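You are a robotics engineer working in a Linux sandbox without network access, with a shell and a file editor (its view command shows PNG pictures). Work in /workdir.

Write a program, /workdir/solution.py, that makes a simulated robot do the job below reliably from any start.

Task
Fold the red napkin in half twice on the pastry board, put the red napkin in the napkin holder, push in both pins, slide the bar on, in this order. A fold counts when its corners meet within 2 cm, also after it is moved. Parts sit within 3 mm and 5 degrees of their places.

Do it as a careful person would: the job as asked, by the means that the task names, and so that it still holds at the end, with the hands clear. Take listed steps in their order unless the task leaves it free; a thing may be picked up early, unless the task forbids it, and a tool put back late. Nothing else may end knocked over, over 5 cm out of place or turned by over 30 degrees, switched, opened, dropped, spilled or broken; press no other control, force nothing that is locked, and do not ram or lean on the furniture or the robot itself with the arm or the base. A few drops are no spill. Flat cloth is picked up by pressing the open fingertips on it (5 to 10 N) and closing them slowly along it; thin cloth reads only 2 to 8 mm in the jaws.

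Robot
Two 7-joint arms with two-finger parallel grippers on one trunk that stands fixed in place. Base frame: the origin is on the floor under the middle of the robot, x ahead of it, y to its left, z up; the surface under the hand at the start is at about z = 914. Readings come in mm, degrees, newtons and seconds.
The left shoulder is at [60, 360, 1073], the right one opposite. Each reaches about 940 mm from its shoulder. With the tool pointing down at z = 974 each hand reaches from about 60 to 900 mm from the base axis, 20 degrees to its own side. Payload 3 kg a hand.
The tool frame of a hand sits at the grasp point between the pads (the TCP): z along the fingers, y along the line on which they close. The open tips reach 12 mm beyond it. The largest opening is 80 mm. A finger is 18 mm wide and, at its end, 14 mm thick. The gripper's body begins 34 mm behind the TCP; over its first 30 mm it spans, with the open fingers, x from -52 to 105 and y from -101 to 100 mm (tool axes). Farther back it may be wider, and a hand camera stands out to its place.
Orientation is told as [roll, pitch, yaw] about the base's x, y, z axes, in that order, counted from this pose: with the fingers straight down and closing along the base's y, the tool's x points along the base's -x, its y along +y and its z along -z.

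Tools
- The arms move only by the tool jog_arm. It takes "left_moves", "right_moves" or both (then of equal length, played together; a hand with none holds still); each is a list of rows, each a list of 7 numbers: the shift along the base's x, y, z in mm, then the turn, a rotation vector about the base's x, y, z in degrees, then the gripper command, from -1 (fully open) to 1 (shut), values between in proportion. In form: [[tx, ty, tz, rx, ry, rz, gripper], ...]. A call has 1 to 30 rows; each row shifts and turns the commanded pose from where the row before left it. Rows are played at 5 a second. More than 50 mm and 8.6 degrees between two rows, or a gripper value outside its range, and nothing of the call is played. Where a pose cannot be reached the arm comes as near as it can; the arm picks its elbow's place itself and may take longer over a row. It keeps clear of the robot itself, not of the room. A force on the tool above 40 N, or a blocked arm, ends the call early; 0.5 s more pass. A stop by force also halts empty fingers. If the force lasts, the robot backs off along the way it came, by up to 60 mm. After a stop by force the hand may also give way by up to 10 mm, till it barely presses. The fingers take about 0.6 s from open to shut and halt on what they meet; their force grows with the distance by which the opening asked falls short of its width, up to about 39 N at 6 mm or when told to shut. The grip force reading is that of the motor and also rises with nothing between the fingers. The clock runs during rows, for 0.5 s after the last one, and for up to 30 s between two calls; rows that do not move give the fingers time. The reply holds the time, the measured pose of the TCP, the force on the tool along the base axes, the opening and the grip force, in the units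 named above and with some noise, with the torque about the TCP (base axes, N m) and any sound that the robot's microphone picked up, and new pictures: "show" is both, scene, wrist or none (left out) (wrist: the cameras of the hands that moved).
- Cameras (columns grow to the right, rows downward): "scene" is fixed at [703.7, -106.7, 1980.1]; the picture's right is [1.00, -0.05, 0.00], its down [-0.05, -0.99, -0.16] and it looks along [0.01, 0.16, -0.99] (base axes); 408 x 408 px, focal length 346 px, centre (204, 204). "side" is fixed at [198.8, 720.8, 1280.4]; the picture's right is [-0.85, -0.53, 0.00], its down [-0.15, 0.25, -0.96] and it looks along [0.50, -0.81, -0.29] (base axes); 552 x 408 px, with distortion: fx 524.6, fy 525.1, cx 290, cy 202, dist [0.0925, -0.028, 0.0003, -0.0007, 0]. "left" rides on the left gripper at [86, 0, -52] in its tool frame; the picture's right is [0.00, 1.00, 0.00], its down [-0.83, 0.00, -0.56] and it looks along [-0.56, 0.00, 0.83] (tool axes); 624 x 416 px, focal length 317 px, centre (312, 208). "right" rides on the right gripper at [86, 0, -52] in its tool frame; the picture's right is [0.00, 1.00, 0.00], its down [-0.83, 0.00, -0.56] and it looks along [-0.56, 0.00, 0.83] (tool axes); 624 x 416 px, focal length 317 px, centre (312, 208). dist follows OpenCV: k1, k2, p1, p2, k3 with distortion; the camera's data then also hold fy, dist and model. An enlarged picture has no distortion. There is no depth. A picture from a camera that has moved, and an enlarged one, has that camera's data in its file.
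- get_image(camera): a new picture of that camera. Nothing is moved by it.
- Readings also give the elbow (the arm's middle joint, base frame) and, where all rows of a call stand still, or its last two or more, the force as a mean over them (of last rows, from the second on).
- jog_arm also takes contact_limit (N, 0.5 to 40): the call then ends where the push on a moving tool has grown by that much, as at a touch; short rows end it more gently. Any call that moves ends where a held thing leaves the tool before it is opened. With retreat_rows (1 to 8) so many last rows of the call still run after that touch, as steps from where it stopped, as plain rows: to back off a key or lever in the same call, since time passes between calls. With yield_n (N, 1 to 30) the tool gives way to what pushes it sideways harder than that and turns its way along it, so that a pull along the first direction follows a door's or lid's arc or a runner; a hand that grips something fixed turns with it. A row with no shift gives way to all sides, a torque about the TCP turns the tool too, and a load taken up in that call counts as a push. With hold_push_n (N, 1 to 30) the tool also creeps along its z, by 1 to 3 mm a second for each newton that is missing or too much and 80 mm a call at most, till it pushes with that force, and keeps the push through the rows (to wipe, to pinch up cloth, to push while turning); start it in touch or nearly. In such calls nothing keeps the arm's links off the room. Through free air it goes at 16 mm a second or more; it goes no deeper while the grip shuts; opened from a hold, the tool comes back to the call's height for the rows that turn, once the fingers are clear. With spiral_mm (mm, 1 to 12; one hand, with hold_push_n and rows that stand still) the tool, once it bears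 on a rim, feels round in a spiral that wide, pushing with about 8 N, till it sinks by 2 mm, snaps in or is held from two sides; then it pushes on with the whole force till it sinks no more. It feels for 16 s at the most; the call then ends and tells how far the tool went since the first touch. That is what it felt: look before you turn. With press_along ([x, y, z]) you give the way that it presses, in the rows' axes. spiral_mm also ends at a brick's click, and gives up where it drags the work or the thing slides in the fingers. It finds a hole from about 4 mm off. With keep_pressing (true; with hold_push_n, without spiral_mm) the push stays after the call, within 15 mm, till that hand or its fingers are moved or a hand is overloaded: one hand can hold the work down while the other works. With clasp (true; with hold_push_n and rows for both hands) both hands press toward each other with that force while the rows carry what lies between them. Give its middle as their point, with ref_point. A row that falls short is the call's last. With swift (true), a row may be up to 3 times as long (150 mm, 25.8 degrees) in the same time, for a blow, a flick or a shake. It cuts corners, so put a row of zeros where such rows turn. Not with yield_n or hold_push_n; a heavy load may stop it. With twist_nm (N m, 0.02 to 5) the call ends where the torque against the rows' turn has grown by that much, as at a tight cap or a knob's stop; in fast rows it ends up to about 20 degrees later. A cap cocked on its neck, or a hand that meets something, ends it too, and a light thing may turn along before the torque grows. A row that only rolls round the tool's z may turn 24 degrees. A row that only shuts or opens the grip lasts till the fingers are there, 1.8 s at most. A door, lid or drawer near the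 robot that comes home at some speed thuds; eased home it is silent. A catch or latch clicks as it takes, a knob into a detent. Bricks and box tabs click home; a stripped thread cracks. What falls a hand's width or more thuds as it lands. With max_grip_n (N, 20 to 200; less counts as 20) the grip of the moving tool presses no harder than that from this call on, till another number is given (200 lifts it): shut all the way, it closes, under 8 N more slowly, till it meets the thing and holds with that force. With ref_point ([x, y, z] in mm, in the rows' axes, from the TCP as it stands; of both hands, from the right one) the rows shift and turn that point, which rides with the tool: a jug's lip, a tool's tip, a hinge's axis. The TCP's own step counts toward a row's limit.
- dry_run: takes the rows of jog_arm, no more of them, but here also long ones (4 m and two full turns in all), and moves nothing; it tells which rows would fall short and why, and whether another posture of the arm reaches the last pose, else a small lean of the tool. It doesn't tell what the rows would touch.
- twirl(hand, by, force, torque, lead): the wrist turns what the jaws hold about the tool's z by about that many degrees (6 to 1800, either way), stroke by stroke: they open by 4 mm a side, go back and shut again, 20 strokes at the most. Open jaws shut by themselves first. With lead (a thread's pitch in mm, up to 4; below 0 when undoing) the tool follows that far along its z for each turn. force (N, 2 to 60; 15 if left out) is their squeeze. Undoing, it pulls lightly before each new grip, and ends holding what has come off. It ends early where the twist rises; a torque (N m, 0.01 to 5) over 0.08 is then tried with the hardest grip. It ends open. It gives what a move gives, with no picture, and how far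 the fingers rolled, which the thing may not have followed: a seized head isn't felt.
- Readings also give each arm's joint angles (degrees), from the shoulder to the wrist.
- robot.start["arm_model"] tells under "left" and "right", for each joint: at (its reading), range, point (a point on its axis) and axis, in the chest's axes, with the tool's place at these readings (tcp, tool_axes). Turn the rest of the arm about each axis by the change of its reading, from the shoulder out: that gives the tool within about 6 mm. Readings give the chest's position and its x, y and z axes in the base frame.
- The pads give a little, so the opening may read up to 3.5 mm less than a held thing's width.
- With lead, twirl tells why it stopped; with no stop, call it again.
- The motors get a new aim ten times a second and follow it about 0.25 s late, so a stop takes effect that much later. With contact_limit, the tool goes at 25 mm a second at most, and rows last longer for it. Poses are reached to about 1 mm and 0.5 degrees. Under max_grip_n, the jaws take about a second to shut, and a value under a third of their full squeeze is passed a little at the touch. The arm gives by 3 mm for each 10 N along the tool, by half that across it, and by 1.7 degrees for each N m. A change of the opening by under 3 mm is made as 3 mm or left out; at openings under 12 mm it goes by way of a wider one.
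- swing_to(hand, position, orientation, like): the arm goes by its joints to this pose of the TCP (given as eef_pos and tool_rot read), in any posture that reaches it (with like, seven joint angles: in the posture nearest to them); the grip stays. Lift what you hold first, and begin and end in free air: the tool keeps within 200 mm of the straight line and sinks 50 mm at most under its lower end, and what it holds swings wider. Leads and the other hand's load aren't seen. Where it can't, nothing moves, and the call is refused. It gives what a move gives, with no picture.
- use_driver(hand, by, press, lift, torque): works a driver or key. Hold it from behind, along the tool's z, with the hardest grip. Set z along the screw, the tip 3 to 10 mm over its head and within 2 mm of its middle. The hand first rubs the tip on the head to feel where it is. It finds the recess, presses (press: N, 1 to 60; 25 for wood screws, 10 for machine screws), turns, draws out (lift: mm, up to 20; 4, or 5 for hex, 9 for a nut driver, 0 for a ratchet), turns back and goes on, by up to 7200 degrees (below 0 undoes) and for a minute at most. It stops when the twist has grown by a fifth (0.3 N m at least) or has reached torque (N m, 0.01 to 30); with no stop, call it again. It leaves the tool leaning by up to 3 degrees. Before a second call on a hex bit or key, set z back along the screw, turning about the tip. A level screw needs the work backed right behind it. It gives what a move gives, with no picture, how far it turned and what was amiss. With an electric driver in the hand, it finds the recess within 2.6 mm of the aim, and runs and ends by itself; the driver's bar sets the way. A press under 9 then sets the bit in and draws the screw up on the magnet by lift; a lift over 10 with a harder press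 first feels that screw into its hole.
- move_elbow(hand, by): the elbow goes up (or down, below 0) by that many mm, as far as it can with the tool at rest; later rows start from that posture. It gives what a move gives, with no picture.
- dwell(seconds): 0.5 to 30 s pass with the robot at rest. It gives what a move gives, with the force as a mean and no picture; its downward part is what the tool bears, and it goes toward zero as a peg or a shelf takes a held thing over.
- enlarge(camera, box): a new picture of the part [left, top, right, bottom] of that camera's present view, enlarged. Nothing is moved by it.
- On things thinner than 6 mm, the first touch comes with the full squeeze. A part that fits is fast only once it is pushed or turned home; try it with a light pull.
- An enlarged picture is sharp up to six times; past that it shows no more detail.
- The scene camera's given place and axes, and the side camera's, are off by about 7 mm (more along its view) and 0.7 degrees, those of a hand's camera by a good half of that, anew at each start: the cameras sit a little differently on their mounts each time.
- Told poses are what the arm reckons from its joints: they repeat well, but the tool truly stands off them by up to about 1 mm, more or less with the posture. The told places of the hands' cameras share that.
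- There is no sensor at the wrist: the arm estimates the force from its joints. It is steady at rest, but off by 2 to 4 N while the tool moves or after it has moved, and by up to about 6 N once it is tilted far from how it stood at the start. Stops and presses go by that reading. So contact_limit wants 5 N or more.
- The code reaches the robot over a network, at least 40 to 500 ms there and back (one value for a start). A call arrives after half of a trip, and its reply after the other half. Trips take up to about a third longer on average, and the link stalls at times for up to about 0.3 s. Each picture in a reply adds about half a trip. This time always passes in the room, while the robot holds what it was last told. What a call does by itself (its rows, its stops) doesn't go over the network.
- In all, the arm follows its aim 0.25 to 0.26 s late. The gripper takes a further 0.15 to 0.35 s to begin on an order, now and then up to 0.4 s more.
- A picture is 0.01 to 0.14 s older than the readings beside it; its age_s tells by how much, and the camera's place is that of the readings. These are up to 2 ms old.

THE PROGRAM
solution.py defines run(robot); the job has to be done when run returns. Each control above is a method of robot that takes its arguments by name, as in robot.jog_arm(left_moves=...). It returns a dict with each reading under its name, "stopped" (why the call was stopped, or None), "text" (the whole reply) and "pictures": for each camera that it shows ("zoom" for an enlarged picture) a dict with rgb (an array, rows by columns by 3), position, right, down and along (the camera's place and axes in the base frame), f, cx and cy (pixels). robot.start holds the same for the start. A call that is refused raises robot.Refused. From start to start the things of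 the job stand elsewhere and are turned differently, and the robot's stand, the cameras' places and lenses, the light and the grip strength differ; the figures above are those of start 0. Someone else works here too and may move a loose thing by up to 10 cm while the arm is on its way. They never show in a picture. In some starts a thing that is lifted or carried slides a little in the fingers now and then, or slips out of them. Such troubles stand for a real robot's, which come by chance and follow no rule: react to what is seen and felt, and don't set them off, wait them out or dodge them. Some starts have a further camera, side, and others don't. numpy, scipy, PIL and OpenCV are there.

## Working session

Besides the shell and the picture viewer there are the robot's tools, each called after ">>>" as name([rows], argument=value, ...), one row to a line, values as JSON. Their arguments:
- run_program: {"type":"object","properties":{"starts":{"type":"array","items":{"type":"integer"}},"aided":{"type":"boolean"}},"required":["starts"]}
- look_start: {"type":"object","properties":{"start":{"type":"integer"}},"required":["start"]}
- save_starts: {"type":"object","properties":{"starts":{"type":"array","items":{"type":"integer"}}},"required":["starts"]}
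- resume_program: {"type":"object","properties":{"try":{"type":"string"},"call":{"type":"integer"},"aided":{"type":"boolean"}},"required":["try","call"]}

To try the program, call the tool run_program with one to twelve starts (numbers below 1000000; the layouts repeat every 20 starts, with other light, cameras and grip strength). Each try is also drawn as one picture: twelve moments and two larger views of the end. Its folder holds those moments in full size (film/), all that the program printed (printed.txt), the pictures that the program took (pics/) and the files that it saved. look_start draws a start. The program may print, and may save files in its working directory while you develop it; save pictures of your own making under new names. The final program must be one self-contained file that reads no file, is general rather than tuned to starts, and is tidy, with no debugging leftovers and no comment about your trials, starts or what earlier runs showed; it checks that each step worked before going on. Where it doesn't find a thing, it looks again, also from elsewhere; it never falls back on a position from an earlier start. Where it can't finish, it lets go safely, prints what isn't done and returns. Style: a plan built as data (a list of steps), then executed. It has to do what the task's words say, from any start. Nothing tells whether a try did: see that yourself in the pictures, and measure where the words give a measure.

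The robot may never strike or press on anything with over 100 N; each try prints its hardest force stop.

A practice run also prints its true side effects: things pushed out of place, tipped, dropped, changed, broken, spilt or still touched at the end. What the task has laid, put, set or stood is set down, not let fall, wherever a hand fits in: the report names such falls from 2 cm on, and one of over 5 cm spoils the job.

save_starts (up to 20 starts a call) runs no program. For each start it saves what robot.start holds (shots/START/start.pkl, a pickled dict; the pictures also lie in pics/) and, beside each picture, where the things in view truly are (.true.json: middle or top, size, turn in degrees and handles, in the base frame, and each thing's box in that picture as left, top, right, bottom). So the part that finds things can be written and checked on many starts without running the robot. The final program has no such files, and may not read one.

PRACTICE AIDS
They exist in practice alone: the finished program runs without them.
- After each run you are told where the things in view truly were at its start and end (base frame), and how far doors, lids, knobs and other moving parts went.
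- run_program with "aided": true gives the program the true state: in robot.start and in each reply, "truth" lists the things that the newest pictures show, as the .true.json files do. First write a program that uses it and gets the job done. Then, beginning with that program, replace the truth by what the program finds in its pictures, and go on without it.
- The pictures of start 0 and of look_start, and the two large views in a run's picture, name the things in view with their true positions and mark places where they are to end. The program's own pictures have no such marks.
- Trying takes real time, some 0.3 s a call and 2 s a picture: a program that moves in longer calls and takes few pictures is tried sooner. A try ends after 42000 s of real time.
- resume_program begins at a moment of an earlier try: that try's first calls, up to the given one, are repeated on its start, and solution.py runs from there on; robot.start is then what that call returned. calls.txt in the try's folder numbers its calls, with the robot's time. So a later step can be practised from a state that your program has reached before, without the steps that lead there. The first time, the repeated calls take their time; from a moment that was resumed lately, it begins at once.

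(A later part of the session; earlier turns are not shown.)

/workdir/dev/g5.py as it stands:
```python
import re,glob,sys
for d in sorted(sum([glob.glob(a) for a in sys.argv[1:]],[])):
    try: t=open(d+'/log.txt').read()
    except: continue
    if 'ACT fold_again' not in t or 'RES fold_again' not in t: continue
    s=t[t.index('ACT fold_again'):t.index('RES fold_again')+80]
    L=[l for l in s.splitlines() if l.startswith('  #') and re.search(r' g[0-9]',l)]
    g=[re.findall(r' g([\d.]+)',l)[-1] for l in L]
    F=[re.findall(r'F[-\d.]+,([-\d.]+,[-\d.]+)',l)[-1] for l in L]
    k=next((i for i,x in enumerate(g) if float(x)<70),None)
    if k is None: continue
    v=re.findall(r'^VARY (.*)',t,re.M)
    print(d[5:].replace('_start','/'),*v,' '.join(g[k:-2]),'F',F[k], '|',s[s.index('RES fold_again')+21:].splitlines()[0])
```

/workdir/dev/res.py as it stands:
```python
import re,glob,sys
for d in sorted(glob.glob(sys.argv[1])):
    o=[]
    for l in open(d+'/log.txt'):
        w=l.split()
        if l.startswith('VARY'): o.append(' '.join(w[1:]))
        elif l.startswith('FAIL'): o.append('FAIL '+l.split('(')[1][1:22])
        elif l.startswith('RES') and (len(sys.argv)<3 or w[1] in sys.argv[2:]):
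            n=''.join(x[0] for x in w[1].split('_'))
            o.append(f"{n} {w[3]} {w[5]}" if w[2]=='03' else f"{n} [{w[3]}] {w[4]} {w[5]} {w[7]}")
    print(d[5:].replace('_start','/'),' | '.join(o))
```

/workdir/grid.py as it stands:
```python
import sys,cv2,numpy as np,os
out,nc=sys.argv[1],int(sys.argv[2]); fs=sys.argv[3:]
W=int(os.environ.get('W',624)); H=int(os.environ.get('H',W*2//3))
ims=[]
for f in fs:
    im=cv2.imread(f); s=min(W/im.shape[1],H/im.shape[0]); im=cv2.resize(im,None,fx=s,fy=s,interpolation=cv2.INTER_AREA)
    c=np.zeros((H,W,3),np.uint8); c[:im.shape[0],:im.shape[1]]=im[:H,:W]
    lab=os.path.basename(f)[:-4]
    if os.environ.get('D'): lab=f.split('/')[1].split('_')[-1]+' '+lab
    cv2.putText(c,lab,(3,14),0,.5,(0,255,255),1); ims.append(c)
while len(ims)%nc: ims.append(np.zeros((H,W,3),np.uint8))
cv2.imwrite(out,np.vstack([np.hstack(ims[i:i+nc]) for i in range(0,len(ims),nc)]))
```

>>> run_program(starts=[105,54,42,6,27,112,26,46,7,67,107,122], aided=true)

```text
start 105: the program ran to its end; ended at 92 s after 59 calls; force stops 0; side effects: none; picture: runs/064_start105/film.png
truly, at the start (base frame, mm): red napkin middle [722.0, 29.0, 928.0], its own corners [[573.0, 172.0, 927.0], [573.0, -108.0, 927.0], [869.0, -119.0, 927.0], [871.0, 175.0, 927.0]], 96% lying open; pastry board top [730.0, 24.0, 926.0], turned -93.0 degrees; napkin holder top [690.0, -300.0, 922.0], turned 0.0 degrees; weight bar middle [722.0, 313.0, 923.0], turned 5.0 degrees; brass pin middle [602.0, 401.0, 946.0], turned -60.0 degrees; brass pin middle [646.0, 426.0, 946.0], turned -60.0 degrees; bottle stopper middle [661.0, 253.0, 924.0], turned -174.0 degrees; pin block middle [624.0, 414.0, 924.0], turned 30.0 degrees; pastry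 board middle [730.0, 24.0, 920.0], turned -93.0 degrees; napkin holder middle [690.0, -300.0, 927.0], turned 0.0 degrees
truly, at the end (base frame, mm): red napkin middle [680.0, 32.0, 928.0], its own corners [[757.0, 172.0, 927.0], [740.0, -113.0, 927.0], [744.0, -116.0, 927.0], [761.0, 170.0, 927.0]], 50% lying open; pastry board top [730.0, 24.0, 926.0], turned -93.0 degrees; napkin holder top [690.0, -300.0, 922.0], turned 0.0 degrees; weight bar middle [722.0, 313.0, 923.0], turned 5.0 degrees; brass pin middle [602.0, 401.0, 946.0], turned -60.0 degrees; brass pin middle [646.0, 426.0, 946.0], turned -60.0 degrees; pastry board middle [730.0, 24.0, 920.0], turned -93.0 degrees; bottle stopper middle [661.0, 253.0, 924.0], turned -174.0 degrees; napkin holder middle [690.0, -300.0, 927.0], turned 0.0 degrees; towel drawer middle [737.0, 172.0, 787.0], slid to 0.0 (shut 0.0, open 380.0); pin block middle [624.0, 414.0, 924.0], turned 30.0 degrees; cutlery drawer middle [736.0, -255.0, 786.0], slid to 0.0 (shut 0.0, open 380.0)
truly, parts that move: cutlery drawer slides from 0 (shut) to 380 (open) mm: 0 at the start, 0 to 0 on the way, 0 at the end; towel drawer slides from 0 (shut) to 380 (open) mm: 0 at the start, 0 to 0 on the way, 0 at the end; wrap drawer slides from 0 (shut) to 380 (open) mm: 0 at the start, 0 to 0 on the way, 0 at the end
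fold the napkin in half again: the right hand holds nothing
Not done: fold the napkin in half again; put the napkin in the holder

start 54: the program ran to its end; ended at 106 s after 80 calls; force stops 0; side effects: none; picture: runs/064_start54/film.png
truly, at the start (base frame, mm): red napkin middle [747.0, -16.0, 926.0], its own corners [[592.0, 119.0, 915.0], [615.0, -165.0, 915.0], [903.0, -152.0, 927.0], [886.0, 140.0, 927.0]], 96% lying open; pastry board top [817.0, -31.0, 926.0], turned -89.0 degrees; napkin holder top [690.0, -350.0, 922.0], turned 0.0 degrees; weight bar middle [666.0, 273.0, 923.0], turned 1.0 degrees; brass pin middle [682.0, 367.0, 946.0], turned -108.0 degrees; brass pin middle [730.0, 351.0, 946.0], turned -108.0 degrees; napkin holder middle [690.0, -350.0, 927.0], turned 0.0 degrees; pin block middle [706.0, 359.0, 924.0], turned -18.0 degrees; bottle stopper middle [661.0, 203.0, 924.0], turned -174.0 degrees; pastry board middle [817.0, -31.0, 920.0], turned -89.0 degrees; cutlery drawer middle [736.0, -305.0, 786.0], slid to 0.0 (shut 0.0, open 380.0)
truly, at the end (base frame, mm): red napkin middle [692.0, -353.0, 924.0], its own corners [[763.0, -281.0, 925.0], [759.0, -283.0, 924.0], [767.0, -288.0, 923.0], [763.0, -280.0, 926.0]], 26% lying open; pastry board top [818.0, -32.0, 926.0], turned -89.0 degrees; napkin holder top [690.0, -350.0, 922.0], turned 0.0 degrees; weight bar middle [666.0, 273.0, 923.0], turned 1.0 degrees; brass pin middle [682.0, 367.0, 946.0], turned -108.0 degrees; brass pin middle [730.0, 351.0, 946.0], turned -108.0 degrees; napkin holder middle [690.0, -350.0, 927.0], turned 0.0 degrees; pin block middle [706.0, 359.0, 924.0], turned -18.0 degrees; bottle stopper middle [661.0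, 203.0, 924.0], turned -174.0 degrees; cutlery drawer middle [736.0, -305.0, 786.0], slid to 0.0 (shut 0.0, open 380.0); wrap drawer middle [740.0, 477.0, 789.0], slid to 0.0 (shut 0.0, open 380.0); towel drawer middle [737.0, 122.0, 787.0], slid to 0.0 (shut 0.0, open 380.0); pastry board middle [818.0, -32.0, 920.0], turned -89.0 degrees; tea towel middle [960.0, 451.0, 917.0], its own corners [[793.0, 565.0, 915.0], [795.0, 561.0, 917.0], [802.0, 562.0, 918.0], [807.0, 562.0, 920.0]], 27% lying open
truly, parts that move: cutlery drawer slides from 0 (shut) to 380 (open) mm: 0 at the start, 0 to 0 on the way, 0 at the end; towel drawer slides from 0 (shut) to 380 (open) mm: 0 at the start, 0 to 0 on the way, 0 at the end; wrap drawer slides from 0 (shut) to 380 (open) mm: 0 at the start, 0 to 0 on the way, 0 at the end
Done.

start 42: the program ran to its end; ended at 128 s after 83 calls; force stops 0; side effects: none; picture: runs/064_start42/film.png
truly, at the start (base frame, mm): red napkin middle [750.0, 35.0, 927.0], its own corners [[593.0, 166.0, 915.0], [612.0, -114.0, 927.0], [908.0, -101.0, 927.0], [887.0, 192.0, 926.0]], 97% lying open; pastry board top [792.0, 6.0, 926.0], turned -91.0 degrees; napkin holder top [690.0, -300.0, 922.0], turned 0.0 degrees; weight bar middle [701.0, 310.0, 923.0], turned 5.0 degrees; brass pin middle [705.0, 397.0, 946.0], turned -71.0 degrees; brass pin middle [752.0, 413.0, 946.0], turned -71.0 degrees; napkin holder middle [690.0, -300.0, 927.0], turned 0.0 degrees; pastry board middle [792.0, 6.0, 920.0], turned -91.0 degrees; bottle stopper middle [661.0, 253.0, 924.0], turned -174.0 degrees; cutlery drawer middle [736.0, -255.0, 786.0], slid to 0.0 (shut 0.0, open 380.0)
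truly, at the end (base frame, mm): red napkin middle [691.0, -302.0, 924.0], its own corners [[761.0, -229.0, 925.0], [758.0, -232.0, 924.0], [763.0, -233.0, 923.0], [760.0, -228.0, 926.0]], 25% lying open; pastry board top [792.0, 6.0, 926.0], turned -91.0 degrees; napkin holder top [690.0, -300.0, 922.0], turned 0.0 degrees; weight bar middle [701.0, 310.0, 923.0], turned 5.0 degrees; brass pin middle [705.0, 397.0, 946.0], turned -71.0 degrees; brass pin middle [752.0, 413.0, 946.0], turned -71.0 degrees; napkin holder middle [690.0, -300.0, 927.0], turned 0.0 degrees; bottle stopper middle [661.0, 253.0, 924.0], turned -174.0 degrees; pin block middle [728.0, 405.0, 924.0], turned 19.0 degrees; cutlery drawer middle [736.0, -255.0, 786.0], slid to 0.0 (shut 0.0, open 380.0); towel drawer middle [737.0, 172.0, 787.0], slid to 0.0 (shut 0.0, open 380.0); wrap drawer middle [740.0, 527.0, 789.0], slid to 0.0 (shut 0.0, open 380.0); pastry board middle [792.0, 6.0, 920.0], turned -91.0 degrees; tea towel middle [960.0, 501.0, 917.0], its own corners [[793.0, 615.0, 915.0], [795.0, 611.0, 917.0], [802.0, 612.0, 918.0], [807.0, 612.0, 920.0]], 27% lying open
truly, parts that move: cutlery drawer slides from 0 (shut) to 380 (open) mm: 0 at the start, 0 to 0 on the way, 0 at the end; towel drawer slides from 0 (shut) to 380 (open) mm: 0 at the start, 0 to 0 on the way, 0 at the end; wrap drawer slides from 0 (shut) to 380 (open) mm: 0 at the start, 0 to 0 on the way, 0 at the end
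Done.

start 6: the program ran to its end; ended at 109 s after 85 calls; force stops 0; side effects: none; picture: runs/064_start6/film.png
truly, at the start (base frame, mm): red napkin middle [724.0, -9.0, 926.0], its own corners [[575.0, 132.0, 915.0], [579.0, -149.0, 915.0], [873.0, -154.0, 927.0], [870.0, 140.0, 927.0]], 97% lying open; pastry board top [807.0, -38.0, 926.0], turned -90.0 degrees; napkin holder top [690.0, -350.0, 922.0], turned 0.0 degrees; weight bar middle [669.0, 257.0, 923.0], turned 4.0 degrees; brass pin middle [705.0, 327.0, 946.0], turned -57.0 degrees; brass pin middle [747.0, 354.0, 946.0], turned -57.0 degrees; bottle stopper middle [661.0, 203.0, 924.0], turned -174.0 degrees; pin block middle [726.0, 341.0, 924.0], turned 33.0 degrees; napkin holder middle [690.0, -350.0, 927.0], turned 0.0 degrees; pastry board middle [807.0, -38.0, 920.0], turned -90.0 degrees
truly, at the end (base frame, mm): red napkin middle [692.0, -352.0, 924.0], its own corners [[763.0, -279.0, 925.0], [757.0, -281.0, 924.0], [764.0, -284.0, 923.0], [762.0, -278.0, 925.0]], 25% lying open; pastry board top [807.0, -38.0, 926.0], turned -90.0 degrees; napkin holder top [690.0, -350.0, 922.0], turned 0.0 degrees; weight bar middle [669.0, 257.0, 923.0], turned 4.0 degrees; brass pin middle [705.0, 327.0, 946.0], turned -57.0 degrees; brass pin middle [747.0, 354.0, 946.0], turned -57.0 degrees; napkin holder middle [690.0, -350.0, 927.0], turned 0.0 degrees; pin block middle [726.0, 341.0, 924.0], turned 33.0 degrees; bottle stopper middle [661.0, 203.0, 924.0], turned -174.0 degrees; cutlery drawer middle [736.0, -305.0, 786.0], slid to 0.0 (shut 0.0, open 380.0); wrap drawer middle [740.0, 477.0, 789.0], slid to 0.0 (shut 0.0, open 380.0); towel drawer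 middle [737.0, 122.0, 787.0], slid to 0.0 (shut 0.0, open 380.0); pastry board middle [807.0, -38.0, 920.0], turned -90.0 degrees; tea towel middle [960.0, 451.0, 917.0], its own corners [[793.0, 565.0, 915.0], [795.0, 561.0, 917.0], [802.0, 562.0, 918.0], [807.0, 562.0, 920.0]], 27% lying open
truly, parts that move: cutlery drawer slides from 0 (shut) to 380 (open) mm: 0 at the start, 0 to 0 on the way, 0 at the end; towel drawer slides from 0 (shut) to 380 (open) mm: 0 at the start, 0 to 0 on the way, 0 at the end; wrap drawer slides from 0 (shut) to 380 (open) mm: 0 at the start, 0 to 0 on the way, 0 at the end
Done.

start 27: the program ran to its end; ended at 120 s after 79 calls; force stops 0; side effects: none; picture: runs/064_start27/film.png
truly, at the start (base frame, mm): red napkin middle [752.0, -31.0, 927.0], its own corners [[602.0, 110.0, 920.0], [606.0, -171.0, 927.0], [902.0, -176.0, 927.0], [898.0, 118.0, 927.0]], 98% lying open; pastry board top [784.0, -22.0, 926.0], turned -93.0 degrees; napkin holder top [690.0, -350.0, 922.0], turned 0.0 degrees; weight bar middle [572.0, 313.0, 923.0], turned 88.0 degrees; brass pin middle [673.0, 274.0, 946.0], turned -74.0 degrees; brass pin middle [721.0, 288.0, 946.0], turned -74.0 degrees; bottle stopper middle [661.0, 203.0, 924.0], turned -174.0 degrees; pin block middle [697.0, 281.0, 924.0], turned 16.0 degrees; napkin holder middle [690.0, -350.0, 927.0], turned 0.0 degrees
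truly, at the end (base frame, mm): red napkin middle [692.0, -352.0, 924.0], its own corners [[763.0, -280.0, 925.0], [759.0, -283.0, 924.0], [766.0, -285.0, 923.0], [762.0, -279.0, 926.0]], 25% lying open; pastry board top [784.0, -23.0, 926.0], turned -93.0 degrees; napkin holder top [690.0, -350.0, 922.0], turned 0.0 degrees; weight bar middle [572.0, 313.0, 923.0], turned 88.0 degrees; brass pin middle [673.0, 274.0, 946.0], turned -74.0 degrees; brass pin middle [721.0, 288.0, 946.0], turned -74.0 degrees; napkin holder middle [690.0, -350.0, 927.0], turned 0.0 degrees; pin block middle [697.0, 281.0, 924.0], turned 16.0 degrees; bottle stopper middle [661.0, 203.0, 924.0], turned -174.0 degrees; cutlery drawer middle [736.0, -305.0, 786.0], slid to 0.0 (shut 0.0, open 380.0); wrap drawer middle [740.0, 477.0, 789.0], slid to 0.0 (shut 0.0, open 380.0); towel drawer middle [737.0, 122.0, 787.0], slid to 0.0 (shut 0.0, open 380.0); pastry board middle [784.0, -23.0, 920.0], turned -93.0 degrees; tea towel middle [960.0, 451.0, 917.0], its own corners [[793.0, 565.0, 915.0], [795.0, 561.0, 917.0], [802.0, 562.0, 918.0], [807.0, 562.0, 920.0]], 27% lying open
truly, parts that move: cutlery drawer slides from 0 (shut) to 380 (open) mm: 0 at the start, 0 to 0 on the way, 0 at the end; towel drawer slides from 0 (shut) to 380 (open) mm: 0 at the start, 0 to 0 on the way, 0 at the end; wrap drawer slides from 0 (shut) to 380 (open) mm: 0 at the start, 0 to 0 on the way, 0 at the end
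Done.

start 112: the program ran to its end; ended at 130 s after 81 calls; force stops 0; side effects: none; picture: runs/064_start112/film.png
truly, at the start (base frame, mm): red napkin middle [731.0, 40.0, 927.0], its own corners [[583.0, 181.0, 915.0], [587.0, -100.0, 915.0], [880.0, -105.0, 927.0], [877.0, 189.0, 927.0]], 97% lying open; pastry board top [786.0, 19.0, 926.0], turned -88.0 degrees; napkin holder top [690.0, -300.0, 922.0], turned 0.0 degrees; weight bar middle [778.0, 369.0, 923.0], turned -91.0 degrees; brass pin middle [672.0, 322.0, 946.0], turned -58.0 degrees; brass pin middle [714.0, 348.0, 946.0], turned -58.0 degrees; napkin holder middle [690.0, -300.0, 927.0], turned 0.0 degrees; bottle stopper middle [661.0, 253.0, 924.0], turned -174.0 degrees; pastry board middle [786.0, 19.0, 920.0], turned -88.0 degrees; pin block middle [693.0, 335.0, 924.0], turned 32.0 degrees; cutlery drawer middle [736.0, -255.0, 786.0], slid to 0.0 (shut 0.0, open 380.0)
truly, at the end (base frame, mm): red napkin middle [691.0, -299.0, 924.0], its own corners [[763.0, -228.0, 925.0], [758.0, -230.0, 924.0], [762.0, -231.0, 923.0], [763.0, -226.0, 926.0]], 24% lying open; pastry board top [786.0, 19.0, 926.0], turned -88.0 degrees; napkin holder top [690.0, -300.0, 922.0], turned 0.0 degrees; weight bar middle [778.0, 369.0, 923.0], turned -91.0 degrees; brass pin middle [672.0, 322.0, 946.0], turned -58.0 degrees; brass pin middle [714.0, 348.0, 946.0], turned -58.0 degrees; napkin holder middle [690.0, -300.0, 927.0], turned 0.0 degrees; pin block middle [693.0, 335.0, 924.0], turned 32.0 degrees; bottle stopper middle [661.0, 253.0, 924.0], turned -174.0 degrees; cutlery drawer middle [736.0, -255.0, 786.0], slid to 0.0 (shut 0.0, open 380.0); towel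 drawer middle [737.0, 172.0, 787.0], slid to 0.0 (shut 0.0, open 380.0); wrap drawer middle [740.0, 527.0, 789.0], slid to 0.0 (shut 0.0, open 380.0); pastry board middle [786.0, 19.0, 920.0], turned -88.0 degrees; tea towel middle [960.0, 501.0, 917.0], its own corners [[793.0, 615.0, 915.0], [795.0, 611.0, 917.0], [802.0, 612.0, 918.0], [807.0, 612.0, 920.0]], 27% lying open
truly, parts that move: cutlery drawer slides from 0 (shut) to 380 (open) mm: 0 at the start, 0 to 0 on the way, 0 at the end; towel drawer slides from 0 (shut) to 380 (open) mm: 0 at the start, 0 to 0 on the way, 0 at the end; wrap drawer slides from 0 (shut) to 380 (open) mm: 0 at the start, 0 to 0 on the way, 0 at the end
Done.

start 26: the program ran to its end; ended at 103 s after 78 calls; force stops 0; side effects: none; picture: runs/064_start26/film.png
truly, at the start (base frame, mm): red napkin middle [724.0, -9.0, 926.0], its own corners [[575.0, 132.0, 915.0], [579.0, -149.0, 915.0], [873.0, -154.0, 927.0], [870.0, 140.0, 927.0]], 97% lying open; pastry board top [807.0, -38.0, 926.0], turned -90.0 degrees; napkin holder top [690.0, -350.0, 922.0], turned 0.0 degrees; weight bar middle [669.0, 257.0, 923.0], turned 4.0 degrees; brass pin middle [705.0, 327.0, 946.0], turned -57.0 degrees; brass pin middle [747.0, 354.0, 946.0], turned -57.0 degrees; bottle stopper middle [661.0, 203.0, 924.0], turned -174.0 degrees; napkin holder middle [690.0, -350.0, 927.0], turned 0.0 degrees; pin block middle [726.0, 341.0, 924.0], turned 33.0 degrees; pastry board middle [807.0, -38.0, 920.0], turned -90.0 degrees; cutlery drawer middle [736.0, -305.0, 786.0], slid to 0.0 (shut 0.0, open 380.0)
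truly, at the end (base frame, mm): red napkin middle [691.0, -351.0, 924.0], its own corners [[760.0, -278.0, 925.0], [757.0, -279.0, 924.0], [763.0, -283.0, 923.0], [759.0, -276.0, 926.0]], 26% lying open; pastry board top [807.0, -40.0, 926.0], turned -90.0 degrees; napkin holder top [690.0, -350.0, 922.0], turned 0.0 degrees; weight bar middle [669.0, 257.0, 923.0], turned 4.0 degrees; brass pin middle [705.0, 327.0, 946.0], turned -57.0 degrees; brass pin middle [747.0, 354.0, 946.0], turned -57.0 degrees; napkin holder middle [690.0, -350.0, 927.0], turned 0.0 degrees; pin block middle [726.0, 341.0, 924.0], turned 33.0 degrees; bottle stopper middle [661.0, 203.0, 924.0], turned -174.0 degrees; cutlery drawer middle [736.0, -305.0, 786.0], slid to 0.0 (shut 0.0, open 380.0); wrap drawer middle [740.0, 477.0, 789.0], slid to 0.0 (shut 0.0, open 380.0); towel drawer middle [737.0, 122.0, 787.0], slid to 0.0 (shut 0.0, open 380.0); pastry board middle [807.0, -40.0, 920.0], turned -90.0 degrees; tea towel middle [960.0, 451.0, 917.0], its own corners [[793.0, 565.0, 915.0], [795.0, 561.0, 917.0], [802.0, 562.0, 918.0], [807.0, 562.0, 920.0]], 27% lying open
truly, parts that move: cutlery drawer slides from 0 (shut) to 380 (open) mm: 0 at the start, 0 to 0 on the way, 0 at the end; towel drawer slides from 0 (shut) to 380 (open) mm: 0 at the start, 0 to 0 on the way, 0 at the end; wrap drawer slides from 0 (shut) to 380 (open) mm: 0 at the start, 0 to 0 on the way, 0 at the end
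Done.

start 46: the program ran to its end; ended at 108 s after 79 calls; force stops 0; side effects: none; picture: runs/064_start46/film.png
truly, at the start (base frame, mm): red napkin middle [724.0, -9.0, 926.0], its own corners [[575.0, 132.0, 915.0], [579.0, -149.0, 915.0], [873.0, -154.0, 927.0], [870.0, 140.0, 927.0]], 97% lying open; pastry board top [807.0, -38.0, 926.0], turned -90.0 degrees; napkin holder top [690.0, -350.0, 922.0], turned 0.0 degrees; weight bar middle [669.0, 257.0, 923.0], turned 4.0 degrees; brass pin middle [705.0, 327.0, 946.0], turned -57.0 degrees; brass pin middle [747.0, 354.0, 946.0], turned -57.0 degrees; bottle stopper middle [661.0, 203.0, 924.0], turned -174.0 degrees; napkin holder middle [690.0, -350.0, 927.0], turned 0.0 degrees; pin block middle [726.0, 341.0, 924.0], turned 33.0 degrees; pastry board middle [807.0, -38.0, 920.0], turned -90.0 degrees; cutlery drawer middle [736.0, -305.0, 786.0], slid to 0.0 (shut 0.0, open 380.0); towel drawer middle [737.0, 122.0, 787.0], slid to 0.0 (shut 0.0, open 380.0)
truly, at the end (base frame, mm): red napkin middle [692.0, -353.0, 924.0], its own corners [[762.0, -280.0, 925.0], [758.0, -281.0, 924.0], [764.0, -285.0, 923.0], [763.0, -280.0, 926.0]], 26% lying open; pastry board top [807.0, -38.0, 926.0], turned -90.0 degrees; napkin holder top [690.0, -350.0, 922.0], turned 0.0 degrees; weight bar middle [669.0, 257.0, 923.0], turned 4.0 degrees; brass pin middle [705.0, 327.0, 946.0], turned -57.0 degrees; brass pin middle [747.0, 354.0, 946.0], turned -57.0 degrees; napkin holder middle [690.0, -350.0, 927.0], turned 0.0 degrees; pin block middle [726.0, 341.0, 924.0], turned 33.0 degrees; bottle stopper middle [661.0, 203.0, 924.0], turned -174.0 degrees; cutlery drawer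 middle [736.0, -305.0, 786.0], slid to 0.0 (shut 0.0, open 380.0); wrap drawer middle [740.0, 477.0, 789.0], slid to 0.0 (shut 0.0, open 380.0); towel drawer middle [737.0, 122.0, 787.0], slid to 0.0 (shut 0.0, open 380.0); pastry board middle [807.0, -38.0, 920.0], turned -90.0 degrees; tea towel middle [960.0, 451.0, 917.0], its own corners [[793.0, 565.0, 915.0], [795.0, 561.0, 917.0], [802.0, 562.0, 918.0], [807.0, 562.0, 920.0]], 27% lying open
truly, parts that move: cutlery drawer slides from 0 (shut) to 380 (open) mm: 0 at the start, 0 to 0 on the way, 0 at the end; towel drawer slides from 0 (shut) to 380 (open) mm: 0 at the start, 0 to 0 on the way, 0 at the end; wrap drawer slides from 0 (shut) to 380 (open) mm: 0 at the start, 0 to 0 on the way, 0 at the end
Done.

start 7: the program ran to its end; ended at 104 s after 76 calls; force stops 0; side effects: none; picture: runs/064_start7/film.png
truly, at the start (base frame, mm): red napkin middle [752.0, -31.0, 927.0], its own corners [[602.0, 110.0, 920.0], [606.0, -171.0, 927.0], [902.0, -176.0, 927.0], [898.0, 118.0, 927.0]], 98% lying open; pastry board top [784.0, -22.0, 926.0], turned -93.0 degrees; napkin holder top [690.0, -350.0, 922.0], turned 0.0 degrees; weight bar middle [572.0, 313.0, 923.0], turned 88.0 degrees; brass pin middle [673.0, 274.0, 946.0], turned -74.0 degrees; brass pin middle [721.0, 288.0, 946.0], turned -74.0 degrees; pin block middle [697.0, 281.0, 924.0], turned 16.0 degrees; bottle stopper middle [661.0, 203.0, 924.0], turned -174.0 degrees; napkin holder middle [690.0, -350.0, 927.0], turned 0.0 degrees; pastry board middle [784.0, -22.0, 920.0], turned -93.0 degrees
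truly, at the end (base frame, mm): red napkin middle [692.0, -351.0, 924.0], its own corners [[763.0, -279.0, 925.0], [759.0, -281.0, 924.0], [766.0, -284.0, 923.0], [763.0, -279.0, 926.0]], 25% lying open; pastry board top [784.0, -22.0, 926.0], turned -93.0 degrees; napkin holder top [690.0, -350.0, 922.0], turned 0.0 degrees; weight bar middle [572.0, 313.0, 923.0], turned 88.0 degrees; brass pin middle [673.0, 274.0, 946.0], turned -74.0 degrees; brass pin middle [721.0, 288.0, 946.0], turned -74.0 degrees; napkin holder middle [690.0, -350.0, 927.0], turned 0.0 degrees; pin block middle [697.0, 281.0, 924.0], turned 16.0 degrees; bottle stopper middle [661.0, 203.0, 924.0], turned -174.0 degrees; cutlery drawer middle [736.0, -305.0, 786.0], slid to 0.0 (shut 0.0, open 380.0); wrap drawer middle [740.0, 477.0, 789.0], slid to 0.0 (shut 0.0, open 380.0); towel drawer middle [737.0, 122.0, 787.0], slid to 0.0 (shut 0.0, open 380.0); pastry board middle [784.0, -22.0, 920.0], turned -93.0 degrees; tea towel middle [960.0, 451.0, 917.0], its own corners [[793.0, 565.0, 915.0], [795.0, 561.0, 917.0], [802.0, 562.0, 918.0], [807.0, 562.0, 920.0]], 27% lying open
truly, parts that move: cutlery drawer slides from 0 (shut) to 380 (open) mm: 0 at the start, 0 to 0 on the way, 0 at the end; towel drawer slides from 0 (shut) to 380 (open) mm: 0 at the start, 0 to 0 on the way, 0 at the end; wrap drawer slides from 0 (shut) to 380 (open) mm: 0 at the start, 0 to 0 on the way, 0 at the end
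Done.

start 67: the program ran to its end; ended at 109 s after 76 calls; force stops 0; side effects: none; picture: runs/064_start67/film.png
truly, at the start (base frame, mm): red napkin middle [752.0, -31.0, 927.0], its own corners [[602.0, 110.0, 920.0], [606.0, -171.0, 927.0], [902.0, -176.0, 927.0], [898.0, 118.0, 927.0]], 98% lying open; pastry board top [784.0, -22.0, 926.0], turned -93.0 degrees; napkin holder top [690.0, -350.0, 922.0], turned 0.0 degrees; weight bar middle [572.0, 313.0, 923.0], turned 88.0 degrees; brass pin middle [673.0, 274.0, 946.0], turned -74.0 degrees; brass pin middle [721.0, 288.0, 946.0], turned -74.0 degrees; napkin holder middle [690.0, -350.0, 927.0], turned 0.0 degrees; bottle stopper middle [661.0, 203.0, 924.0], turned -174.0 degrees; pin block middle [697.0, 281.0, 924.0], turned 16.0 degrees; pastry board middle [784.0, -22.0, 920.0], turned -93.0 degrees; cutlery drawer middle [736.0, -305.0, 786.0], slid to 0.0 (shut 0.0, open 380.0)
truly, at the end (base frame, mm): red napkin middle [692.0, -353.0, 924.0], its own corners [[765.0, -283.0, 925.0], [761.0, -285.0, 924.0], [766.0, -287.0, 923.0], [765.0, -282.0, 926.0]], 26% lying open; pastry board top [784.0, -24.0, 926.0], turned -93.0 degrees; napkin holder top [690.0, -350.0, 922.0], turned 0.0 degrees; weight bar middle [572.0, 313.0, 923.0], turned 88.0 degrees; brass pin middle [673.0, 274.0, 946.0], turned -74.0 degrees; brass pin middle [721.0, 288.0, 946.0], turned -74.0 degrees; napkin holder middle [690.0, -350.0, 927.0], turned 0.0 degrees; pin block middle [697.0, 281.0, 924.0], turned 16.0 degrees; bottle stopper middle [661.0, 203.0, 924.0], turned -174.0 degrees; cutlery drawer middle [736.0, -305.0, 786.0], slid to 0.0 (shut 0.0, open 380.0); wrap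 drawer middle [740.0, 477.0, 789.0], slid to 0.0 (shut 0.0, open 380.0); towel drawer middle [737.0, 122.0, 787.0], slid to 0.0 (shut 0.0, open 380.0); pastry board middle [784.0, -24.0, 920.0], turned -93.0 degrees; tea towel middle [960.0, 451.0, 917.0], its own corners [[793.0, 565.0, 915.0], [795.0, 561.0, 917.0], [802.0, 562.0, 918.0], [807.0, 562.0, 920.0]], 27% lying open
truly, parts that move: cutlery drawer slides from 0 (shut) to 380 (open) mm: 0 at the start, 0 to 0 on the way, 0 at the end; towel drawer slides from 0 (shut) to 380 (open) mm: 0 at the start, 0 to 0 on the way, 0 at the end; wrap drawer slides from 0 (shut) to 380 (open) mm: 0 at the start, 0 to 0 on the way, 0 at the end
Done.

start 107: the program ran to its end; ended at 135 s after 79 calls; force stops 0; side effects: none; picture: runs/064_start107/film.png
truly, at the start (base frame, mm): red napkin middle [752.0, -31.0, 927.0], its own corners [[602.0, 110.0, 920.0], [606.0, -171.0, 927.0], [902.0, -176.0, 927.0], [898.0, 118.0, 927.0]], 98% lying open; pastry board top [784.0, -22.0, 926.0], turned -93.0 degrees; napkin holder top [690.0, -350.0, 922.0], turned 0.0 degrees; weight bar middle [572.0, 313.0, 923.0], turned 88.0 degrees; brass pin middle [673.0, 274.0, 946.0], turned -74.0 degrees; brass pin middle [721.0, 288.0, 946.0], turned -74.0 degrees; bottle stopper middle [661.0, 203.0, 924.0], turned -174.0 degrees; pin block middle [697.0, 281.0, 924.0], turned 16.0 degrees; napkin holder middle [690.0, -350.0, 927.0], turned 0.0 degrees; pastry board middle [784.0, -22.0, 920.0], turned -93.0 degrees; cutlery drawer middle [736.0, -305.0, 786.0], slid to 0.0 (shut 0.0, open 380.0)
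truly, at the end (base frame, mm): red napkin middle [691.0, -349.0, 924.0], its own corners [[762.0, -276.0, 925.0], [757.0, -278.0, 924.0], [764.0, -280.0, 923.0], [762.0, -276.0, 926.0]], 24% lying open; pastry board top [784.0, -23.0, 926.0], turned -93.0 degrees; napkin holder top [690.0, -350.0, 922.0], turned 0.0 degrees; weight bar middle [572.0, 313.0, 923.0], turned 88.0 degrees; brass pin middle [673.0, 274.0, 946.0], turned -74.0 degrees; brass pin middle [721.0, 288.0, 946.0], turned -74.0 degrees; napkin holder middle [690.0, -350.0, 927.0], turned 0.0 degrees; pin block middle [697.0, 281.0, 924.0], turned 16.0 degrees; bottle stopper middle [661.0, 203.0, 924.0], turned -174.0 degrees; cutlery drawer middle [736.0, -305.0, 786.0], slid to 0.0 (shut 0.0, open 380.0); wrap drawer middle [740.0, 477.0, 789.0], slid to 0.0 (shut 0.0, open 380.0); towel drawer middle [737.0, 122.0, 787.0], slid to 0.0 (shut 0.0, open 380.0); pastry board middle [784.0, -23.0, 920.0], turned -93.0 degrees; tea towel middle [960.0, 451.0, 917.0], its own corners [[793.0, 565.0, 915.0], [795.0, 561.0, 917.0], [802.0, 562.0, 918.0], [807.0, 562.0, 920.0]], 27% lying open
truly, parts that move: cutlery drawer slides from 0 (shut) to 380 (open) mm: 0 at the start, 0 to 0 on the way, 0 at the end; towel drawer slides from 0 (shut) to 380 (open) mm: 0 at the start, 0 to 0 on the way, 0 at the end; wrap drawer slides from 0 (shut) to 380 (open) mm: 0 at the start, 0 to 0 on the way, 0 at the end
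Done.

start 122: the program ran to its end; ended at 105 s after 76 calls; force stops 0; side effects: none; picture: runs/064_start122/film.png
truly, at the start (base frame, mm): red napkin middle [750.0, 35.0, 927.0], its own corners [[593.0, 166.0, 915.0], [612.0, -114.0, 927.0], [908.0, -101.0, 927.0], [887.0, 192.0, 926.0]], 97% lying open; pastry board top [792.0, 6.0, 926.0], turned -91.0 degrees; napkin holder top [690.0, -300.0, 922.0], turned 0.0 degrees; weight bar middle [701.0, 310.0, 923.0], turned 5.0 degrees; brass pin middle [705.0, 397.0, 946.0], turned -71.0 degrees; brass pin middle [752.0, 413.0, 946.0], turned -71.0 degrees; bottle stopper middle [661.0, 253.0, 924.0], turned -174.0 degrees; napkin holder middle [690.0, -300.0, 927.0], turned 0.0 degrees; pin block middle [728.0, 405.0, 924.0], turned 19.0 degrees; pastry board middle [792.0, 6.0, 920.0], turned -91.0 degrees
truly, at the end (base frame, mm): red napkin middle [690.0, -301.0, 924.0], its own corners [[761.0, -229.0, 925.0], [758.0, -231.0, 924.0], [763.0, -233.0, 923.0], [760.0, -227.0, 926.0]], 25% lying open; pastry board top [793.0, 3.0, 926.0], turned -90.0 degrees; napkin holder top [690.0, -300.0, 922.0], turned 0.0 degrees; weight bar middle [701.0, 310.0, 923.0], turned 5.0 degrees; brass pin middle [705.0, 397.0, 946.0], turned -71.0 degrees; brass pin middle [752.0, 413.0, 946.0], turned -71.0 degrees; napkin holder middle [690.0, -300.0, 927.0], turned 0.0 degrees; bottle stopper middle [661.0, 253.0, 924.0], turned -174.0 degrees; pin block middle [728.0, 405.0, 924.0], turned 19.0 degrees; cutlery drawer middle [736.0, -255.0, 786.0], slid to 0.0 (shut 0.0, open 380.0); towel drawer middle [737.0, 172.0, 787.0], slid to 0.0 (shut 0.0, open 380.0); wrap drawer middle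 [740.0, 527.0, 789.0], slid to 0.0 (shut 0.0, open 380.0); pastry board middle [793.0, 3.0, 920.0], turned -90.0 degrees; tea towel middle [960.0, 501.0, 917.0], its own corners [[793.0, 615.0, 915.0], [795.0, 611.0, 917.0], [802.0, 612.0, 918.0], [807.0, 612.0, 920.0]], 27% lying open
truly, parts that move: cutlery drawer slides from 0 (shut) to 380 (open) mm: 0 at the start, 0 to 0 on the way, 0 at the end; towel drawer slides from 0 (shut) to 380 (open) mm: 0 at the start, 0 to 0 on the way, 0 at the end; wrap drawer slides from 0 (shut) to 380 (open) mm: 0 at the start, 0 to 0 on the way, 0 at the end
Done.
```

```bash
cd /workdir; python3 dev/res.py 'runs/064*' | cut -c1-200; python3 dev/g5.py 'runs/064*' | cut -c1-100
```

```text
064/105 A | fo -3,2,0 -5,3,0 | FAIL the right hand holds  | fa -4,2,0 -4,3,0
064/107 50 | fo -2,2,0 -4,3,0 | fa [8] -2,6,2 -7,4,1 -2,7,3 | cn [7] -2,4,2 -7,2,1 -2,4,3
064/112 A | fo -3,1,0 -4,2,0 | fa [6] -1,4,2 -5,1,1 -1,5,3 | cn [7] 1,3,2 -4,1,1 1,5,3
064/122 50 | fo -4,1,0 -3,2,0 | fa [9] -3,5,2 -6,3,1 -4,7,3 | cn [7] -2,4,2 -5,2,1 -3,6,3
064/26 50 | fo -3,1,-1 -4,2,0 | fa [10] -5,6,2 -8,5,1 -6,8,3 | cn [9] -3,5,2 -6,4,1 -4,7,3
064/27 A | fo -3,1,0 -5,3,0 | fa [9] -3,6,2 -7,4,1 -4,8,3 | cn [8] -3,5,2 -7,2,1 -4,6,3
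064/42 A | fo -3,1,0 -5,2,0 | fa [7] -2,4,2 -6,2,1 -3,6,3 | cn [7] -2,4,2 -5,1,1 -3,5,3
064/46 50 | fo -3,1,0 -4,3,0 | fa [8] -3,5,2 -7,3,1 -3,5,3 | cn [7] -2,5,2 -6,4,1 -1,5,3
064/54 A | fo -3,2,-1 -4,2,0 | fa [11] -6,8,2 -10,5,1 -6,9,3 | cn [9] -4,7,2 -8,5,1 -4,8,3
064/6 A | fo -4,2,0 -4,2,0 | fa [9] -2,5,2 -8,4,1 -3,7,2 | cn [8] -1,5,2 -7,3,1 -2,6,2
064/67 50 | fo -3,1,0 -5,3,0 | fa [7] -1,5,2 -5,3,1 -2,6,3 | cn [6] -1,4,2 -5,2,1 -1,5,3
064/7 50 | fo -3,2,0 -4,3,0 | fa [9] -4,5,2 -8,4,1 -4,6,3 | cn [8] -3,5,2 -7,3,1 -3,5,3
064/105 A 55.2 55.1 20.2 20.2 20.2 F 0.1,9.3 | 2,0 12 -4,3,0
064/107 50 48.6 48.6 2.7 2.7 2.7 2.7 F 0.4,9 |  8 -2,6,2 -7,4,1 0,0,0 -2,7,3
064/112 A 55.5 55.1 20.4 20.4 20.4 20.4 3.3 3.3 3.3 3.3 F -1.9,7.4 |  6 -1,4,2 -5,1,1 0,0,0 -1,5,3
064/122 50 49.8 49.8 2.7 2.7 2.7 2.7 F -3.3,5.1 |  9 -3,5,2 -6,3,1 0,0,0 -4,7,3
064/26 50 48.6 48.4 2.9 2.9 2.9 2.9 F -3.6,6.9 |  10 -5,6,2 -8,5,1 0,0,0 -6,8,3
064/27 A 54.6 54.6 20.5 20.5 20.5 4.2 4.2 4.2 4.2 F 0.3,7.2 |  9 -3,6,2 -7,4,1 0,0,0 -4,8,3
064/42 A 55.4 55.1 20.1 20.1 20.5 20.5 3.0 3.0 3.0 3.0 F -0.2,9.5 |  7 -2,4,2 -6,2,1 0,0,0 -3,6,3
064/46 50 49.0 48.5 3.0 3.0 3.0 3.0 F -1.5,8.9 |  8 -3,5,2 -7,3,1 0,0,0 -3,5,3
064/54 A 54.0 55.8 19.8 19.8 19.6 4.0 3.8 3.8 3.8 F -0.6,7.5 |  11 -6,8,2 -10,5,1 0,0,0 -6,9,3
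064/6 A 55.3 54.7 19.7 19.7 19.7 3.3 3.2 3.2 3.3 F -1.5,8.3 |  9 -2,5,2 -8,4,1 0,0,0 -3,7,2
064/67 50 49.3 49.1 2.6 2.6 2.6 2.6 F 0.2,8.1 |  7 -1,5,2 -5,3,1 0,0,0 -2,6,3
064/7 50 48.7 48.7 2.9 2.9 2.9 2.9 F 1.5,7.7 |  9 -4,5,2 -8,4,1 0,0,0 -4,6,3
```

```bash
cd /workdir && grep -v "view" runs/064_start105/log.txt | cut -c1-200 | sed -n '/ACT fold_again/,/RES fold_again/p'; ls runs/064_start105/s_*; D=1 W=480 python3 grid.py v/g.png 4 runs/064_start105/v*fold_again*.png runs/064_start105/s_p0[45]*.png runs/064_start105/s_fold_again.png runs/064_start42/v*fold_again*.png
```

```text
ACT fold_again
  #39 t=62.8/10 | l 600,330.5,1091.4 r0,-0,-90 F1.4,-0.6,0.8 g79.7 | r 686.4,32.6,973.8 r-0,0,-3 F1,-2.2,0.4 g80.0  
  #41 t=64.6/5 | r 686.5,32.1,944.6 r-0,0,-3 F0.3,-1.9,1.4 g80.0  
  #42 t=66.0/12 | r 686.8,32.3,939.6 r0,0,-3 F2.5,-1,7.5 g80.0  
  #43 t=67.1/17 | r 687,32.4,939.5 r0,0,-3 F0.1,-1.4,9.8 g80.0  
  #44 t=71.0/58 | r 687,32.4,939.5 r0,-0,-4 F-0.2,0.1,9.3 g55.2  
  #45 t=72.5/18 | r 686.5,31.7,954.3 r0,-0,-4 F0.1,-1.6,-0.7 g55.1  
  #46 t=74.0/8 | r 686.5,31.8,954.3 r0,-0,-4 F0.1,-1.6,-0.7 g20.2  
  #47 t=75.2/12 | r 686.7,31.9,943.7 r0,-0,-4 F1,-1.1,0.4 g20.2  
  #48 t=76.7/15 | r 687,32.2,939.6 r0,-0,-4 F-0.1,-1.7,7.7 g20.2  
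  #49 t=78.9/28 | r 687.1,32.4,939.6 r0,-0,-3 F2.1,-2.1,6.7 g0.0  
  #50 t=81.7/20 | r 685.9,31.9,1046.2 r0,-0,-3 F0.7,0.5,-0.6 g0.0  
      T red napkin 757,172,927 740,-113,927 744,-116,927 761,170,927 top 941.0 open 0.5
HELD f [0.0] 03 -4,2,0 12 -4,3,0 32 17,286,0 z 1,1,1,1
FAIL fold_again Failed('the right hand holds nothing') 
RES fold_again 03 -4,2,0 12 -4,3,0
runs/064_start105/s_fold_again.png
runs/064_start105/s_fold_once.png
runs/064_start105/s_p025.png
runs/064_start105/s_p027.png
runs/064_start105/s_p029.png
runs/064_start105/s_p031.png
runs/064_start105/s_p050.png
```

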